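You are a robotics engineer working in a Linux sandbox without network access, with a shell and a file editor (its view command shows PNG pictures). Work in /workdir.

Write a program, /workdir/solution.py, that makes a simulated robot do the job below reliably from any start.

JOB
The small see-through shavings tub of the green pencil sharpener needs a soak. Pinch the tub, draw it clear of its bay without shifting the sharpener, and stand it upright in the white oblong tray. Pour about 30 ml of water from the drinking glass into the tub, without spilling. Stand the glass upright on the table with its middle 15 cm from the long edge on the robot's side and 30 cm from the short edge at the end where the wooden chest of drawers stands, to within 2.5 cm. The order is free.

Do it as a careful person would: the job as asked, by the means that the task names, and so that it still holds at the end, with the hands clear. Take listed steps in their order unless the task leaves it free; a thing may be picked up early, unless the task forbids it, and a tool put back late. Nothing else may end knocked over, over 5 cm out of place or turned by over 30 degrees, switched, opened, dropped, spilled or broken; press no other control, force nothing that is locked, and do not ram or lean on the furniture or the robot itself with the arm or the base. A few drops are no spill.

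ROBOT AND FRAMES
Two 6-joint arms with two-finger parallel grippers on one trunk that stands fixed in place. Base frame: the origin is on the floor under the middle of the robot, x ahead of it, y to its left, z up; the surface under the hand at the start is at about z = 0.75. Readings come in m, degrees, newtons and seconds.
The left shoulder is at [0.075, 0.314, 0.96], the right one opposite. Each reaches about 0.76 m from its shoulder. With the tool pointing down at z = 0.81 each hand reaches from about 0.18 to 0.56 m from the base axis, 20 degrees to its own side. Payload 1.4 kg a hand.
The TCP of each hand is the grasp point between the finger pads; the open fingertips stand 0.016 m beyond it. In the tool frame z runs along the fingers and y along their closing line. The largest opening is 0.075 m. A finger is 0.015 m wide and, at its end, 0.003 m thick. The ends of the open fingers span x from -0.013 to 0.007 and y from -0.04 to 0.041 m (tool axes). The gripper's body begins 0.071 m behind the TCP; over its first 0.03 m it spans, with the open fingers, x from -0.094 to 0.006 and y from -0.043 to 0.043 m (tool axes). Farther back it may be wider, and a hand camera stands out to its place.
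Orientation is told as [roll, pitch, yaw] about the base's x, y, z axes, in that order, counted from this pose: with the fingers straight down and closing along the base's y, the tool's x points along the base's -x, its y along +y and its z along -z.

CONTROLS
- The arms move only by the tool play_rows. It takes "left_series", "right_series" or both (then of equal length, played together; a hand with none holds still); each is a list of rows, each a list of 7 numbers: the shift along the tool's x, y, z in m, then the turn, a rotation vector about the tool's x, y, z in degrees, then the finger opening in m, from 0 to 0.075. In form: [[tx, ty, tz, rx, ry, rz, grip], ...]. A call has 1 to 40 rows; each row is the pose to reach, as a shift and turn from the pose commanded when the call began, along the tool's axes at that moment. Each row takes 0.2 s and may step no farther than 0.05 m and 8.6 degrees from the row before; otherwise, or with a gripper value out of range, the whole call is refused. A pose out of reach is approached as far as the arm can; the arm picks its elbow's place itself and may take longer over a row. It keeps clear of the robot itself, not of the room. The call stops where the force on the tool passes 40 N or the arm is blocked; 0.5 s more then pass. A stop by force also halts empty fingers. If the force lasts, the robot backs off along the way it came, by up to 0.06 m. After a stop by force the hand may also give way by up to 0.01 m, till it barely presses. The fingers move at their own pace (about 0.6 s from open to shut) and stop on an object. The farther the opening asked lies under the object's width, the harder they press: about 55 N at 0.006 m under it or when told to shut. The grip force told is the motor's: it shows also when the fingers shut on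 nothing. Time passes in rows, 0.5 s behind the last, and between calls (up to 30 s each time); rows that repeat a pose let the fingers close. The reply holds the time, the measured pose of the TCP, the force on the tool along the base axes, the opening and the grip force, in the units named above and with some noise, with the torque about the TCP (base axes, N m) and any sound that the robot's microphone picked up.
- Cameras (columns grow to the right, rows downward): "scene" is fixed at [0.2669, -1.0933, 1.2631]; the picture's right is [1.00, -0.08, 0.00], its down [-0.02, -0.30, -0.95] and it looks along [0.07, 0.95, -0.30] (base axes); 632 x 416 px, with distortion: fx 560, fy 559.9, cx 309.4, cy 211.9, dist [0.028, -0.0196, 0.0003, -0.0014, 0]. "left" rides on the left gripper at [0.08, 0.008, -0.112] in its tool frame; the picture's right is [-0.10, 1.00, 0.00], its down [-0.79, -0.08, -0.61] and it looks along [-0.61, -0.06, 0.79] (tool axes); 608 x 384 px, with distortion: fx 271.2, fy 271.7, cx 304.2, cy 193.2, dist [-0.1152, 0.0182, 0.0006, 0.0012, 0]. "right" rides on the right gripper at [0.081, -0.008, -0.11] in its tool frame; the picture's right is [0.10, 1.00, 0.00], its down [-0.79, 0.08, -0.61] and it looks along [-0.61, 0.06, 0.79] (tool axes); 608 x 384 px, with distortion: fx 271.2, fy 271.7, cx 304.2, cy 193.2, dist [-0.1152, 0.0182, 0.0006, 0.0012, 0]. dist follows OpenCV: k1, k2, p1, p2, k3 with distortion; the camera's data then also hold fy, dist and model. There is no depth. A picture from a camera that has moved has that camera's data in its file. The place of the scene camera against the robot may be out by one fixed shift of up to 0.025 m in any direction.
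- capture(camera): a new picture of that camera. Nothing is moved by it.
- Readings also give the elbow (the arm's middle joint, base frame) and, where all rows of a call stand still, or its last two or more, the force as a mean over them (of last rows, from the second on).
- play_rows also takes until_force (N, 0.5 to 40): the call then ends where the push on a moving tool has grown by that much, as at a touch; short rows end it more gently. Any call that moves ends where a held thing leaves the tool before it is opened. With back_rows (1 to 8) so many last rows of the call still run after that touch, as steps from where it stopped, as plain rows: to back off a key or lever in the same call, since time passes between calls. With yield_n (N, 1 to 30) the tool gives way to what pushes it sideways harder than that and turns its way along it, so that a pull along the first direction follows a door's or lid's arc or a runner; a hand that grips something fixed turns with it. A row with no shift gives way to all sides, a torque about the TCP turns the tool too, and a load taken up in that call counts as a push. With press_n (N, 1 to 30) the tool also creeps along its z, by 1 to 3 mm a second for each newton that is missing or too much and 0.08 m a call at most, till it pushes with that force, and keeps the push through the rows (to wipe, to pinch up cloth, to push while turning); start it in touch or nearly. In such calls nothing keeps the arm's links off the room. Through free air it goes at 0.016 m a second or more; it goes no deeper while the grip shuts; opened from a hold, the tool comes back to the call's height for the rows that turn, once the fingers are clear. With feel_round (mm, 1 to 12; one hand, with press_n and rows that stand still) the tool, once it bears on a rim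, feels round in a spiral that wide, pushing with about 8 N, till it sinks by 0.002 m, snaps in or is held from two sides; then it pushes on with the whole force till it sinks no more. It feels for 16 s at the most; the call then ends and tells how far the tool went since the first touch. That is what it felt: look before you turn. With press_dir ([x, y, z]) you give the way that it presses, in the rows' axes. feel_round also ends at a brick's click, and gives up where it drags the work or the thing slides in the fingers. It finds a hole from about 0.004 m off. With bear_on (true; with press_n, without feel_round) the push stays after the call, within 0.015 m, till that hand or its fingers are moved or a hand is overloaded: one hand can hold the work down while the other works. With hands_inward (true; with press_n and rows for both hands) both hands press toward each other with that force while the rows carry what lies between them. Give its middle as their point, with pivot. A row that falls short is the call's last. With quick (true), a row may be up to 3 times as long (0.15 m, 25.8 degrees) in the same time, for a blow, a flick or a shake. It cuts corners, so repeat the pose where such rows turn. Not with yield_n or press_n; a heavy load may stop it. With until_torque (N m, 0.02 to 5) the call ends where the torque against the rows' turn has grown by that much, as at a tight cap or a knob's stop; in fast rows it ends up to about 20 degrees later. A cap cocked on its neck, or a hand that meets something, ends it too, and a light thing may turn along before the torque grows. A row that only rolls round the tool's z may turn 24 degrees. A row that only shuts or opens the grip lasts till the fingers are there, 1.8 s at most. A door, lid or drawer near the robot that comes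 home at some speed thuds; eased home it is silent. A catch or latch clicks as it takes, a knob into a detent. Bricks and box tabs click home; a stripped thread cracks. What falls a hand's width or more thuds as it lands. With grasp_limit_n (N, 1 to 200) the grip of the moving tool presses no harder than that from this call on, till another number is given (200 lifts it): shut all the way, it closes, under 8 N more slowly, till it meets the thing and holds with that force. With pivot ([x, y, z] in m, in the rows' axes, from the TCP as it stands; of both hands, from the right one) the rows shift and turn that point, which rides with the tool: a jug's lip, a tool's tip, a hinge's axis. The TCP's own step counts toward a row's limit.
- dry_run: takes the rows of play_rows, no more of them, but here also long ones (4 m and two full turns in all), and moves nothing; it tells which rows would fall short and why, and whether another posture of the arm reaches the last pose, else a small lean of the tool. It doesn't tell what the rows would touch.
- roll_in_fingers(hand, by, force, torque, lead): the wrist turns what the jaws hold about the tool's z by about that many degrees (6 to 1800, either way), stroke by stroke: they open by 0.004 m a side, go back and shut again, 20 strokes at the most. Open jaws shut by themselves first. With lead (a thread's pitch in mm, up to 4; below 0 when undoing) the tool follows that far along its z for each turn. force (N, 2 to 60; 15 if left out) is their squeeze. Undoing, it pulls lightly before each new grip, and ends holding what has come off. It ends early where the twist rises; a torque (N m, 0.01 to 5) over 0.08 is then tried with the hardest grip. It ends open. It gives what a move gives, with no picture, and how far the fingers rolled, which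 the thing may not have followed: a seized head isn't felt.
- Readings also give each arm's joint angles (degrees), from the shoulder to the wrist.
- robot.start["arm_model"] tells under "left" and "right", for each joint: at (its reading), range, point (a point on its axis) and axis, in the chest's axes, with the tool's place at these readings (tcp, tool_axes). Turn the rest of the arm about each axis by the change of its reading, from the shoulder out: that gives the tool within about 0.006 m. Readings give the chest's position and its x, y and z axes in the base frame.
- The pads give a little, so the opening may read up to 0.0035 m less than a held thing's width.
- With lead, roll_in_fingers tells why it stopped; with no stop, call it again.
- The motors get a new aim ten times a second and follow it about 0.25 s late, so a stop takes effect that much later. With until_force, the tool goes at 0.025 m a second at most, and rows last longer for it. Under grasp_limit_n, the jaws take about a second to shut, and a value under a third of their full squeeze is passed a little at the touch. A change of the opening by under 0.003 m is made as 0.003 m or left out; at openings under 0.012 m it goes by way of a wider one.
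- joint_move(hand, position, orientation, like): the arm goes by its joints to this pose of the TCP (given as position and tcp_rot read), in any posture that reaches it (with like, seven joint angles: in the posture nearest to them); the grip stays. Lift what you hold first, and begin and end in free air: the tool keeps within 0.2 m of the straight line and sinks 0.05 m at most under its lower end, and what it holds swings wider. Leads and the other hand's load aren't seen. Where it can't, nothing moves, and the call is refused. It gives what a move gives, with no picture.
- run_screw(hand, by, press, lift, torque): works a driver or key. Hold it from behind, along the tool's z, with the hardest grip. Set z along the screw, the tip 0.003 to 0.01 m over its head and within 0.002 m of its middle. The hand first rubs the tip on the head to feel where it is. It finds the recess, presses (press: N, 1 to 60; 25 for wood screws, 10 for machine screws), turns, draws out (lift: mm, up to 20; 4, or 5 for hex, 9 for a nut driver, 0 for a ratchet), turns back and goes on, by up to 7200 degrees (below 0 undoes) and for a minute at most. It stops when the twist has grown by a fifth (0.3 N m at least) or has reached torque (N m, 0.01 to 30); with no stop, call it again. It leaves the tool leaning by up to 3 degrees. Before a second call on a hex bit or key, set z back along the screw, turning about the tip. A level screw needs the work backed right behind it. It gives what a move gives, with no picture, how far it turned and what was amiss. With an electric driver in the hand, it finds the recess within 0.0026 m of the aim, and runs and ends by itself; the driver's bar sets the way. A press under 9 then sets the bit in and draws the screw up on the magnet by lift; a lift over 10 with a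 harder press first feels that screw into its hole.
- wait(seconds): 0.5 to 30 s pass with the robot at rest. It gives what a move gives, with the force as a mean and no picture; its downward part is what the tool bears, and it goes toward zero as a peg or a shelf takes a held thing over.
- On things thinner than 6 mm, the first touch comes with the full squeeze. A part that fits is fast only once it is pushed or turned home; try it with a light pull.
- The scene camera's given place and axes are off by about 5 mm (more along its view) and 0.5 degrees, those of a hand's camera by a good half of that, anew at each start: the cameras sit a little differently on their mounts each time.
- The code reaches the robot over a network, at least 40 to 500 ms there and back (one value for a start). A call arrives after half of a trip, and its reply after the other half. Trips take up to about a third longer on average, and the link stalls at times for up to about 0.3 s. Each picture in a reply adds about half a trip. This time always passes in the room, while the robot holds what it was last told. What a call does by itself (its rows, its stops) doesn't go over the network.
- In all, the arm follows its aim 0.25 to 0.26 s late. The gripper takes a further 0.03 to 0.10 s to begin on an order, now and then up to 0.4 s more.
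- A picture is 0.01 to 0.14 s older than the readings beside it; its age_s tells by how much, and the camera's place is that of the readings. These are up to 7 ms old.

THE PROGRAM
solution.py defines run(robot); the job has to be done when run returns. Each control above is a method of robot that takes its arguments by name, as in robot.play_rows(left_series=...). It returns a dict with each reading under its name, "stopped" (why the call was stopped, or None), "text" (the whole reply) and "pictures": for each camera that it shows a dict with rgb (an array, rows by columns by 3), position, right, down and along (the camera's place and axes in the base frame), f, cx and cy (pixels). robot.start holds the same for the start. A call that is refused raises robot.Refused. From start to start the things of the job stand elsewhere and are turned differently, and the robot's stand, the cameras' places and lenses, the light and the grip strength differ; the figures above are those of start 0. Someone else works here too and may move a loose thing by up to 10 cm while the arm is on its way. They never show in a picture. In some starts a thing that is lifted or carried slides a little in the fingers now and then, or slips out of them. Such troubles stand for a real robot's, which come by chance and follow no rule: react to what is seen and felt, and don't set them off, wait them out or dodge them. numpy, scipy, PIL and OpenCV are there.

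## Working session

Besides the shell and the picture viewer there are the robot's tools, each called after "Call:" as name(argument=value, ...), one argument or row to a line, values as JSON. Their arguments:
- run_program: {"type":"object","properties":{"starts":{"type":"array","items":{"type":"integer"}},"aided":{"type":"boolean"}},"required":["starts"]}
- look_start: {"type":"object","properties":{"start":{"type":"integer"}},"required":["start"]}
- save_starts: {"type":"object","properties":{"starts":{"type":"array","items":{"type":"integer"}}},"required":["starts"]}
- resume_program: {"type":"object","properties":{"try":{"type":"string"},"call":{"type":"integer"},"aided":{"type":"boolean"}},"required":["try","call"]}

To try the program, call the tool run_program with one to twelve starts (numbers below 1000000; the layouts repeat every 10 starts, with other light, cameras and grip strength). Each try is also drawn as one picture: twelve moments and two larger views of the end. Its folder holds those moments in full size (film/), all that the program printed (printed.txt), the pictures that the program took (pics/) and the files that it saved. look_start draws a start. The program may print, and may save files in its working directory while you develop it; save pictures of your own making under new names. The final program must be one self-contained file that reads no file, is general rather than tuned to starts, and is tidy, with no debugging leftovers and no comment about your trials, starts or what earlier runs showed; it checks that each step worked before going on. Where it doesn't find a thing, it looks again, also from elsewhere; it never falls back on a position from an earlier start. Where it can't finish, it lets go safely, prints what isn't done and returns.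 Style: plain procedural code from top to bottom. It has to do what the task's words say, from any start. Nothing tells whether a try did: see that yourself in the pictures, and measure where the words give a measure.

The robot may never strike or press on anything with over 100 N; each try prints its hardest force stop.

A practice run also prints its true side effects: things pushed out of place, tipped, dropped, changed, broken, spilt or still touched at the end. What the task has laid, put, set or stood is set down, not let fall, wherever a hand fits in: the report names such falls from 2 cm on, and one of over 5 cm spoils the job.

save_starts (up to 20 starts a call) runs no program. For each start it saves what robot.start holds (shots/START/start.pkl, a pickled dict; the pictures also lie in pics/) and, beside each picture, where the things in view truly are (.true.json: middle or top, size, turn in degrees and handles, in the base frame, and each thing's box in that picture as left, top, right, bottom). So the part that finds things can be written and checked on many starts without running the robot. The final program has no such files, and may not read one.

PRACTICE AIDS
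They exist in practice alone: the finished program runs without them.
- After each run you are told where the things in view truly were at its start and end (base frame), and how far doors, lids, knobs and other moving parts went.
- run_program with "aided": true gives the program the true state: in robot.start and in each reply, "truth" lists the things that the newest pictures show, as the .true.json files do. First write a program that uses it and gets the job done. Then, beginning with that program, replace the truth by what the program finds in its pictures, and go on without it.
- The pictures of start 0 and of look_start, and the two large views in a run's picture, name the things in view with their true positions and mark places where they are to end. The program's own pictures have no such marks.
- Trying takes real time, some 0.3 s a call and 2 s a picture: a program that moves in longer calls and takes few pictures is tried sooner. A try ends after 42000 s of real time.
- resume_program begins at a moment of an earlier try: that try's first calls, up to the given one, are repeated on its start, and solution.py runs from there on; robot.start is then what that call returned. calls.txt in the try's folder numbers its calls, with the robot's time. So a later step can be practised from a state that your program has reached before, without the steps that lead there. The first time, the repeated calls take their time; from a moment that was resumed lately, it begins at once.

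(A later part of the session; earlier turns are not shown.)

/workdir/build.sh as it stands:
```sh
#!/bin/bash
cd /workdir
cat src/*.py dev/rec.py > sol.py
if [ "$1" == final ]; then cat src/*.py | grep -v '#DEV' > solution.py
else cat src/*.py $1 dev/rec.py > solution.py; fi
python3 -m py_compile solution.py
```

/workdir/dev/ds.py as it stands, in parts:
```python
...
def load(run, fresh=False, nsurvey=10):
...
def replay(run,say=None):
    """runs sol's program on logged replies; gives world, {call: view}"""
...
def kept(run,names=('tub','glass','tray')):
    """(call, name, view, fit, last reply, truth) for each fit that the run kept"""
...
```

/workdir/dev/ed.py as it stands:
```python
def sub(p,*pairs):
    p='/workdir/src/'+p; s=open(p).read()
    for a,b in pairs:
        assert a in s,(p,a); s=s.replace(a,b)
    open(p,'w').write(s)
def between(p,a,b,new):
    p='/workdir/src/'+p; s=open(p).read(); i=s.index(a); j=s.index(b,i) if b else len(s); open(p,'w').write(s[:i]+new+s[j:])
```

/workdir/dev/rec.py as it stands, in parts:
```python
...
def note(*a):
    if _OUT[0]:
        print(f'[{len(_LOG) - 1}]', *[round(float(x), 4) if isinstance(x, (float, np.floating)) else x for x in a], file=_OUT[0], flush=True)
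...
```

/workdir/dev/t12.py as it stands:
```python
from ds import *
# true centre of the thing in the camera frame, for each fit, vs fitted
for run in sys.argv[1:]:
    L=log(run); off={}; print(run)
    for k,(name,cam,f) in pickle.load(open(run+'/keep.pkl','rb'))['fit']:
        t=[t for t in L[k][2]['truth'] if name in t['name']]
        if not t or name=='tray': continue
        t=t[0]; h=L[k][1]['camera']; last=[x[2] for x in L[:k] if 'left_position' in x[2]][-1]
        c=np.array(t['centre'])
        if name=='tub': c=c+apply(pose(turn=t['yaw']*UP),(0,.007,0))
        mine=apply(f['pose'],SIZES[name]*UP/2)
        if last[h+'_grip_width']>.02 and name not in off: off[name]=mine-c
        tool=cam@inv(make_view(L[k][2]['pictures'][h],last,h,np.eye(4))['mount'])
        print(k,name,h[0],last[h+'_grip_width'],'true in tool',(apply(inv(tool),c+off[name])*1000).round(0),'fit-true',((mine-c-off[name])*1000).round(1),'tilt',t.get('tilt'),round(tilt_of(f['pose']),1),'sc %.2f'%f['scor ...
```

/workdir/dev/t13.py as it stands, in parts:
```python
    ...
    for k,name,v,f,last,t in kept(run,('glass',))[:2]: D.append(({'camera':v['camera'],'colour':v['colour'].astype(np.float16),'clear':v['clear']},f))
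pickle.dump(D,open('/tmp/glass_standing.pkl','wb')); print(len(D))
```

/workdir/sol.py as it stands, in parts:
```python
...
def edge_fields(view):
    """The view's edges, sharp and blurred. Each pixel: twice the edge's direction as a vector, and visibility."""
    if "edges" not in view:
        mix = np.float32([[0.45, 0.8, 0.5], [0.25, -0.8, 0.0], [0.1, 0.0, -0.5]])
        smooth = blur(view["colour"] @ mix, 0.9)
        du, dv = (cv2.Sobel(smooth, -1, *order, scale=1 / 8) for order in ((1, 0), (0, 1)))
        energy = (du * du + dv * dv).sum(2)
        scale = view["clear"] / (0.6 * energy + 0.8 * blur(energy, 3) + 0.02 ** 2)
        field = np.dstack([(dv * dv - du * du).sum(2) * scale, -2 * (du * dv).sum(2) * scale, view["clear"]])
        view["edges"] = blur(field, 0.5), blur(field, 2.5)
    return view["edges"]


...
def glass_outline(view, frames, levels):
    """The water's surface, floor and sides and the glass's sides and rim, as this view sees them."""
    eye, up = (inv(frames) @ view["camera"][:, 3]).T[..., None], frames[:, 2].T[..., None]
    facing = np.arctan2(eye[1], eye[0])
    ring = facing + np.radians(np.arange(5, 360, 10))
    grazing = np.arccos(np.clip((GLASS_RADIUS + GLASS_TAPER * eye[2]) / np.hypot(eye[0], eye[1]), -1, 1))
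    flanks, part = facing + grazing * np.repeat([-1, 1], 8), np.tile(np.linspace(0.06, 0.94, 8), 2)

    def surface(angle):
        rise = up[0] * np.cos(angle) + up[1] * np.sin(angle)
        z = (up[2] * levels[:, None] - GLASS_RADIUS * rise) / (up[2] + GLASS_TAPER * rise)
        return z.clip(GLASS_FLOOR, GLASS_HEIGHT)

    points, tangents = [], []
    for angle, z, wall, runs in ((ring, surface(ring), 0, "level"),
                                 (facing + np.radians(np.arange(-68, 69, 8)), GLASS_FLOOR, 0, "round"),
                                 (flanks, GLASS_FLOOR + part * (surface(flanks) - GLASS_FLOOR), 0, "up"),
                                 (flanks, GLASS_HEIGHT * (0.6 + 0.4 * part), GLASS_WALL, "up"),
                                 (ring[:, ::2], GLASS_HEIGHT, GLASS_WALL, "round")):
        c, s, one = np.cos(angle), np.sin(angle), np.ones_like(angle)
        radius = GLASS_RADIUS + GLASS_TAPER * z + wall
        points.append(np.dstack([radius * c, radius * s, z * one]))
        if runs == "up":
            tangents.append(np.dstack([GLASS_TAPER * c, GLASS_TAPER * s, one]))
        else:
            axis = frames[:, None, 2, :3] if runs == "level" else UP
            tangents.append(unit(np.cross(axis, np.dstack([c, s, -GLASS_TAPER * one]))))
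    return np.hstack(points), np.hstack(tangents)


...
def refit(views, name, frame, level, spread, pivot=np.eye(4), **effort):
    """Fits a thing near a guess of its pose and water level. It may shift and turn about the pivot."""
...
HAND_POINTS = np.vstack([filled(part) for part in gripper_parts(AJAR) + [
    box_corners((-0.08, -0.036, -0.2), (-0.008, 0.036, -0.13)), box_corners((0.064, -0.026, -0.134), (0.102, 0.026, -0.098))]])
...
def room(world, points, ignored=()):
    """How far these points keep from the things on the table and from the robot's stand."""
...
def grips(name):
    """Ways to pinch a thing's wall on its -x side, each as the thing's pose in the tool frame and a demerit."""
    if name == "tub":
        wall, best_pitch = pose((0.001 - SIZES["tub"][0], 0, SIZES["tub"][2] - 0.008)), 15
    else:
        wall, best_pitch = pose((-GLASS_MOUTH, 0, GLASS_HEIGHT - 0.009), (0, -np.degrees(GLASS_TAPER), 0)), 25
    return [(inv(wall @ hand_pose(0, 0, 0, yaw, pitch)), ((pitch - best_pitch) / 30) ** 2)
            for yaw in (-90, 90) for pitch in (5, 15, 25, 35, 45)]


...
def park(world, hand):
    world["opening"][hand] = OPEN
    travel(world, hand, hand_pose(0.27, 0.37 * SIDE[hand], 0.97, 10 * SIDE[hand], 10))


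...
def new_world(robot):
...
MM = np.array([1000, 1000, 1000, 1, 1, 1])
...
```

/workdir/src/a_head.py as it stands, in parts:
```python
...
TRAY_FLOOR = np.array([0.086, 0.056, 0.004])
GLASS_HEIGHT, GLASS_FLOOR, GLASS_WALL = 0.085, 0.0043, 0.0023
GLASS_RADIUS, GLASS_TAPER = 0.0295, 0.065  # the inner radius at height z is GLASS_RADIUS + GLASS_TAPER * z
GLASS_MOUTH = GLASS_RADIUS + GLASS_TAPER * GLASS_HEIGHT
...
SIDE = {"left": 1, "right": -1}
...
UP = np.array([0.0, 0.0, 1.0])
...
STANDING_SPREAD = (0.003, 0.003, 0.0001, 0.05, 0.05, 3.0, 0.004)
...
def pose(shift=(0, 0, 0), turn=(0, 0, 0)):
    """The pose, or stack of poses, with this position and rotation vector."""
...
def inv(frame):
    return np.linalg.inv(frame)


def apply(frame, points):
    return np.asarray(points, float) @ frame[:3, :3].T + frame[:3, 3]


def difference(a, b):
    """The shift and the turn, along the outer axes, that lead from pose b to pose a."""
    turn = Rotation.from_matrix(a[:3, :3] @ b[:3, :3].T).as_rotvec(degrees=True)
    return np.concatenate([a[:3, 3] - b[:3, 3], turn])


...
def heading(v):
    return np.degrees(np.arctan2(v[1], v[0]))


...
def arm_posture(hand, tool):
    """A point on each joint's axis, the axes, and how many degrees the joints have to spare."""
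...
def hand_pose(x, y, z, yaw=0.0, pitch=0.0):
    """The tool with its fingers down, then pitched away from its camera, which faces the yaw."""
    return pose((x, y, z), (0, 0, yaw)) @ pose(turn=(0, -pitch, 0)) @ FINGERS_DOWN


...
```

View /workdir/v/a.png

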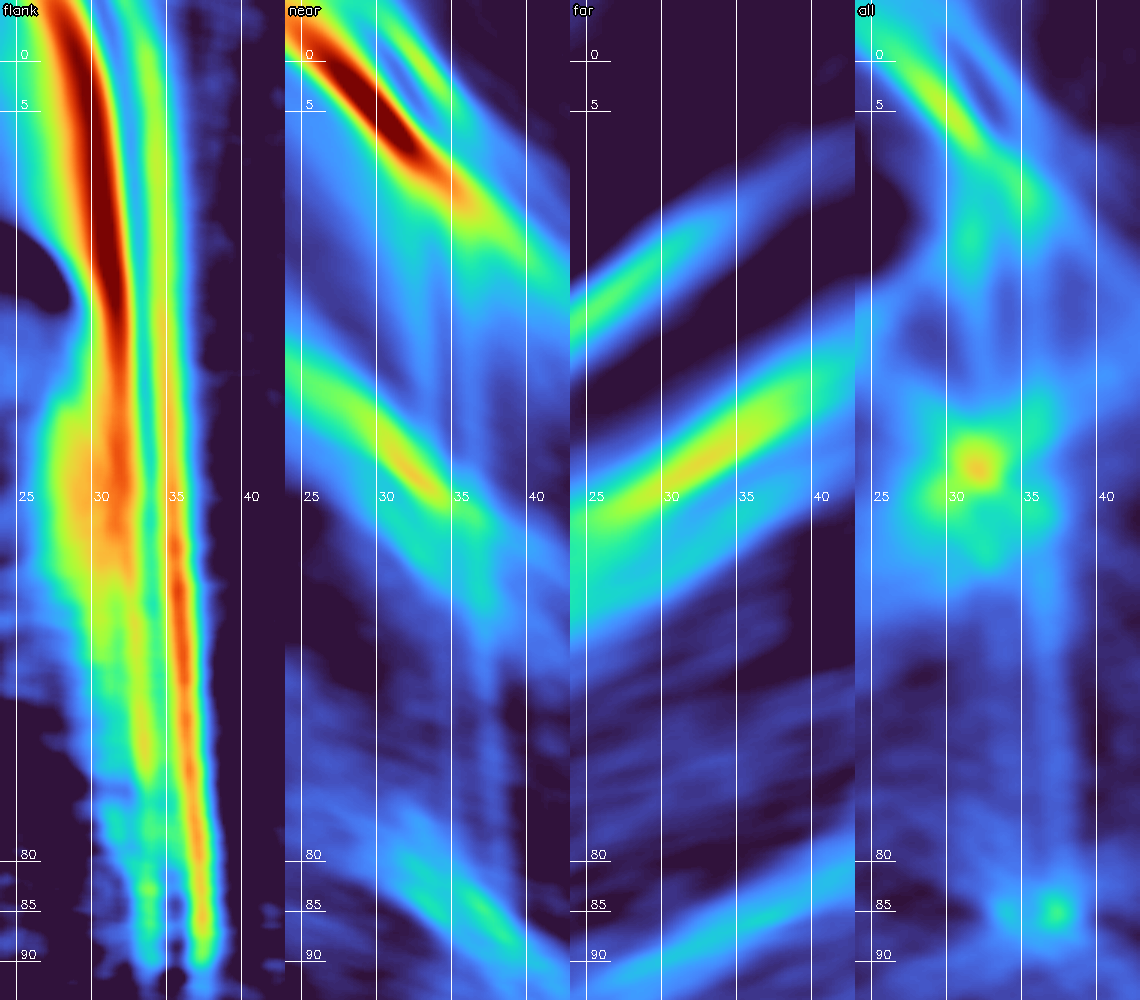

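```bash
cd /workdir/dev; python3 - <<'E'
from ed import *
sub('a_head.py',('0.085, 0.0043, 0.0023','0.085, 0.005, 0.0034'),('0.0295, 0.065 ','0.0301, 0.044 '))
sub('d_things.py',('''                                 (flanks, GLASS_HEIGHT * (0.6 + 0.4 * part), GLASS_WALL, "up"),
                                 (ring[:, ::2], GLASS_HEIGHT, GLASS_WALL, "round")):''','''                                 (flanks, GLASS_HEIGHT * 0.55 * part, GLASS_WALL, "up"),
                                 (flanks, GLASS_HEIGHT * (0.55 + 0.45 * part), GLASS_WALL, "up"),
                                 (ring, GLASS_HEIGHT, GLASS_WALL, "round")):'''))
sub('e_plan.py',('pose((-GLASS_MOUTH, 0, GLASS_HEIGHT - 0.009)','pose((-GLASS_MOUTH, 0, GLASS_HEIGHT - 0.009)'))
E
cd ..; ./build.sh; cd dev; cat > t15.py <<'E'
from ds import *
import sol,inspect
D=pickle.load(open('/tmp/glass_standing.pkl','rb'))
src=inspect.getsource(sol.edge_fields)
for floor,sig in [eval(a) for a in sys.argv[1:]]:
    exec(src.replace('0.02 ** 2',f'{floor} ** 2').replace('mix, 0.9',f'mix, {sig}'),sol.__dict__)
    rng=np.random.default_rng(1); E=[]
    for v0,f in D:
        v=dict(v0,colour=v0['colour'].astype(np.float32)); f=refit([v],'glass',f['pose'],f['level'],STANDING_SPREAD)
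        eye=(inv(f['pose'])@v['camera'])[:3,3]; T=f['pose']@pose(turn=heading(eye)*UP); piv=pose((0,.034,.076))
        for t in range(2):
            G=T@piv@pose(rng.normal(size=3)*(.003,.001,.003),rng.normal(size=3)*(1,2.5,0))@inv(piv)
            g=refit([v],'glass',G,f['level'],(.004,.0015,.004,1.5,3,.1,.002),piv)
            E.append([*(difference(inv(T)@g['pose']@pose(.042*UP),pose(.042*UP))*MM)[:5],(g['level']-f['level'])*1000,g['score']-f['score'],f['score']])
    E=np.array(E); print(floor,sig,'\n mean',E.mean(0).round(2),'\n sd',E.std(0).round(2),'\n max',abs(E).max(0).round(2),flush=True)
E
(python3 t15.py .02,.9 .01,.9 .005,.9 > /tmp/o1 & python3 t15.py .02,.7 .01,.7 .006,1.1 >/tmp/o2; wait; cat /tmp/o1 /tmp/o2)
```

```text
0.02 0.9 
 mean [ 0.46  0.01  0.83 -0.02 -0.16 -0.44  0.01  0.49] 
 sd [0.64 0.09 1.03 0.38 0.8  0.53 0.02 0.04] 
 max [2.25 0.3  3.92 1.01 3.8  2.37 0.12 0.57]
0.01 0.9 
 mean [ 0.52  0.01  0.88 -0.02 -0.12 -0.45  0.02  0.52] 
 sd [0.6  0.09 0.98 0.37 0.74 0.51 0.02 0.04] 
 max [2.23 0.3  3.91 0.98 3.8  2.33 0.12 0.59]
0.005 0.9 
 mean [ 0.51  0.    0.88 -0.01 -0.16 -0.45  0.02  0.52] 
 sd [0.61 0.1  0.98 0.4  0.77 0.52 0.02 0.05] 
 max [2.26 0.29 3.92 1.11 3.82 2.3  0.12 0.6 ]
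0.02 0.7 
 mean [ 0.47  0.01  0.86 -0.02 -0.21 -0.46  0.01  0.49] 
 sd [0.6  0.09 0.97 0.36 0.63 0.5  0.02 0.04] 
 max [2.31 0.31 3.83 0.96 1.94 2.24 0.12 0.57]
0.01 0.7 
 mean [ 0.48  0.01  0.87 -0.01 -0.21 -0.46  0.02  0.52] 
 sd [0.6  0.09 0.97 0.37 0.63 0.5  0.02 0.05] 
 max [2.28 0.3  3.84 0.97 1.94 2.25 0.12 0.6 ]
0.006 1.1 
 mean [ 0.49 -0.    0.87 -0.03 -0.07 -0.46  0.01  0.52] 
 sd [0.65 0.1  1.04 0.46 0.95 0.55 0.02 0.04] 
 max [2.25 0.29 3.97 1.6  4.1  2.36 0.12 0.59]
```

```bash
cd /workdir
cat > dev/p7.py <<'E'

def probe(robot):
    world = new_world(robot)
    for hand in SIDE:
        park(world, hand)
    world['things'] = {'beam': {'pose': pose((0.046, 0, 0.796))}}
    hand = 'left'
    for y, z, yaw, pitch, x0 in ((0.0, .785, -90, 25, .30), (0.0, .785, -90, 5, .30), (-0.1, .785, -160, 25, .31), (0.0, .785, -130, 15, .32), (0.1, .785, -20, 35, .38), (0.1, .785, -20, 15, .36), (0.1, .80, -20, 5, .34), (0.1, .83, -20, 35, .38), (0.0, .83, -90, 25, .29), (0.0, .86, -90, 25, .27), (0.0, .885, -90, 25, .2), (0.0, .93, -90, 25, .21)):
        goals = [hand_pose(x0, y, .95, yaw, pitch)] + [hand_pose(x0 - 0.003 * k, y, z, yaw, pitch) for k in range(39)]
        back = inv(world['command'][hand])
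        r = robot._r.dry_run(left_series=[difference(back @ g, np.eye(4)).tolist() + [0.036] for g in goals])
        import re
        m = re.search(r'rows? (\d+)', r['text'])
        k = int(m.group(1)) - 1 if m else 39
        note(y, z, yaw, pitch, 'x', goals[k][0, 3], 'room', room(world, apply(goals[k], HAND_POINTS)), 'spare', round(arm_posture(hand, goals[k])[2]), re.sub(r'\s+', ' ', r['text'])[:130])
E
./build.sh dev/p7.py
```

```text
(no output)
```

Call:
run_program(
  starts=[8],
  aided=true,
)

```text
start 8: the program ran to its end; ended at 8 s after 14 calls; force stops 0; side effects: none; picture: runs/010_start8/film.png
truly, at the start (base frame, m): shavings tub middle [0.445, 0.233, 0.77], turned -56.0 degrees; palette top [0.428, -0.1, 0.754], turned -9.0 degrees; brush water glass middle [0.443, -0.315, 0.793], turned -119.0 degrees; front table edge top [0.45, -0.35, 0.75], turned -90.0 degrees; palette tray middle [0.428, -0.1, 0.758], turned -9.0 degrees
truly, at the end (base frame, m): shavings tub middle [0.445, 0.233, 0.77], turned -56.0 degrees; palette top [0.428, -0.1, 0.754], turned -9.0 degrees; brush water glass middle [0.443, -0.315, 0.793], turned -119.0 degrees; front table edge top [0.45, -0.35, 0.75], turned -90.0 degrees; palette tray middle [0.428, -0.1, 0.758], turned -9.0 degrees
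```

```bash
cd /workdir; cat runs/010_start8/say.txt | cut -c1-230
```

```text
[1] move left 8 2.2 [-0.3  0.   0.2  0.1 -0.1  0.1] [2.2, 1.3, 1.1] 0.075
[2] move right 16 6.1 [-2.3 -0.1  1.  -0.  -0.1  0.2] [2.1, -0.3, 0.9] 0.075
[2] 0.0 0.785 -90 25 x 0.222 room 0.0 spare 34 left hand would fall short: row 28, 29, 30, 31, 32, 33, 34, 35, 36, 37, 38, 39, 40 (row 28: the arm would meet the robot's body; s
[2] 0.0 0.785 -90 5 x 0.222 room 0.0 spare 54 left hand would fall short: row 28, 29, 30, 31, 32, 33, 34, 35, 36, 37, 38, 39, 40 (row 28: the arm would meet the robot's body; s
[2] -0.1 0.785 -160 25 x 0.31 room 0.1541 spare -22 left hand would fall short: row 1, 2, 31, 32, 33, 34, 35, 36, 37, 38, 39, 40 (row 1: joint 4 at its end (1 is at the shoulder); sh
[2] 0.0 0.785 -130 15 x 0.251 room 0.0022 spare 46 left hand would fall short: row 25, 26, 27, 28, 29, 30, 31, 32, 33, 34, 35, 36, 37, 38, 39, 40 (row 25: the arm would meet the rob
[2] 0.1 0.785 -20 35 x 0.305 room 0.0 spare 17 left hand would fall short: row 27, 28, 29, 30, 31, 32, 33, 34, 35, 36, 37, 38, 39, 40 (row 27: the arm would meet the robot's bod
[2] 0.1 0.785 -20 15 x 0.246 room 0.0 spare 27 every row is in reach
[2] 0.1 0.8 -20 5 x 0.226 room 0.0297 spare 34 every row is in reach
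[2] 0.1 0.83 -20 35 x 0.266 room 0.0 spare 15 every row is in reach
[2] 0.0 0.83 -90 25 x 0.212 room 0.0156 spare 36 left hand would fall short: row 28, 29, 30, 31, 32, 33, 34, 35, 36, 37, 38, 39, 40 (row 28: the arm would meet the robot's body; s
[2] 0.0 0.86 -90 25 x 0.204 room 0.0161 spare 39 left hand would fall short: row 24, 25, 26, 27, 28, 29, 30, 31, 32, 33, 34, 35, 36, 37, 38, 39, 40 (row 24: the arm would meet the
[2] 0.0 0.885 -90 25 x 0.086 room 0.0085 spare 34 every row is in reach
[2] 0.0 0.93 -90 25 x 0.096 room 0.0535 spare 42 every row is in reach
[2] cpu 0.4778
```

```bash
cd /workdir; ls src; git status --short | head -3; sed -n 1,45p src/a_head.py; grep -n "error_modes\|reading_error\|BEAM" src/*.py | cut -c1-150
```

```text
a_head.py
b_locate.py
c_fit.py
d_things.py
e_plan.py
f_job.py
"""Stands the shavings tub in the tray, pours 30 ml of water into it and stands the glass at its place.

The arms' readings are some degrees off, so every picture of a hand camera is first located against the
pattern of the table top. That also calibrates the arms. Things are then found by fitting their outlines.
Poses are 4 x 4 matrices in the base frame; lengths are in m, angles in degrees and volumes in ml.
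"""
import cv2
import numpy as np
from scipy.optimize import brentq
from scipy.spatial.transform import Rotation

# The job
POUR_ML = 30.0
FROM_LONG_EDGE, FROM_SHORT_EDGE = 0.15, 0.30
TABLE_Z = 0.75

# The things. Their frames lie in the middle of their undersides; sizes are half length, half width and height
SIZES = {"tub": np.array([0.038, 0.0316, 0.0396]), "tray": np.array([0.101, 0.071, 0.015]),
         "glass": np.array([0.037, 0.037, 0.085]), "sharpener": np.array([0.055, 0.055, 0.135]),
         "beam": np.array([0.116, 0.435, 0.063]), "trunk": np.array([0.05, 0.36, 0.7])}
TRAY_FLOOR = np.array([0.086, 0.056, 0.004])
GLASS_HEIGHT, GLASS_FLOOR, GLASS_WALL = 0.085, 0.005, 0.0034
GLASS_RADIUS, GLASS_TAPER = 0.0301, 0.044  # the inner radius at height z is GLASS_RADIUS + GLASS_TAPER * z
GLASS_MOUTH = GLASS_RADIUS + GLASS_TAPER * GLASS_HEIGHT
WEIR = 0.02  # ml/s over the lip for the square of the ml that stand above it
EMPTY_WEIGHT = {"tub": 0.2, "glass": 1.5}  # N
SQUEEZE = {"tub": 20, "glass": 200}  # N; the glass takes all that the gripper has

# The robot
SIDE = {"left": 1, "right": -1}
WRIST = np.array([-0.044, 0.0, -0.1662])  # where the last two axes cross, in the tool frame
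UPPER_ARM, FOREARM, FOREARM_CRANK, WRIST_LINK = 0.264, 0.2522, 13.76, 0.074
JOINT_LAG = np.array([0.2, 0.55, 0.5, 0.35, 0.3, 0.3])  # how far friction holds each joint back
JOINT_GIVE = np.array([0.72, 0.72, 0.72, 5.7, 5.7, 5.7])  # degrees per N m
BEAM = np.array([[-0.07, -0.435, 0.796], [0.162, 0.435, 0.859]])  # the beam that carries the arms
OPEN, AJAR = 0.075, 0.036
UP = np.array([0.0, 0.0, 1.0])
FINGERS_DOWN = np.diag([-1.0, 1.0, -1.0, 1.0])

# Pictures are redrawn as those of this pinhole camera, and the table top on a grid of 1 mm
FOCAL, CENTRE, PICTURE = 272.0, np.array([390.0, 250.0]), (780, 500)
PINHOLE = np.array([[FOCAL, 0, CENTRE[0]], [0, FOCAL, CENTRE[1]], [0, 0, 1]])
CELL, GRID_ORIGIN, GRID_SHAPE = 0.001, np.array([0.03, -0.72]), (850, 1400)

# Fitting: how far a standing thing may be from a guess (shift, turn, water level), and the score that counts as seen
src/a_head.py:35:BEAM = np.array([[-0.07, -0.435, 0.796], [0.162, 0.435, 0.859]])  # the beam that carries the arms
src/a_head.py:146:def error_modes(hand, tool):
src/a_head.py:159:def reading_error(world, hand, tool):
src/a_head.py:160:    return error_modes(hand, tool) @ world["calibration"]
src/a_head.py:166:    return nudged(read, reading_error(world, hand, read))
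src/a_head.py:191:    change = world["trim"][hand] - reading_error(world, hand, tool)
src/b_locate.py:84:    blank_out(clear, view["camera"], box_corners(*BEAM), 4)
src/b_locate.py:122:    modes = np.vstack([error_modes(view["hand"], view["read"]) for view in views])
src/b_locate.py:188:    expected = reading_error(world, view["hand"], view["read"])
src/d_things.py:120:    (_, right, bottom), (front, left, top) = BEAM
src/f_job.py:196:             "things": {"trunk": {"pose": pose((0.06, 0, BEAM[1, 2]))}},bash: git: command not found
```

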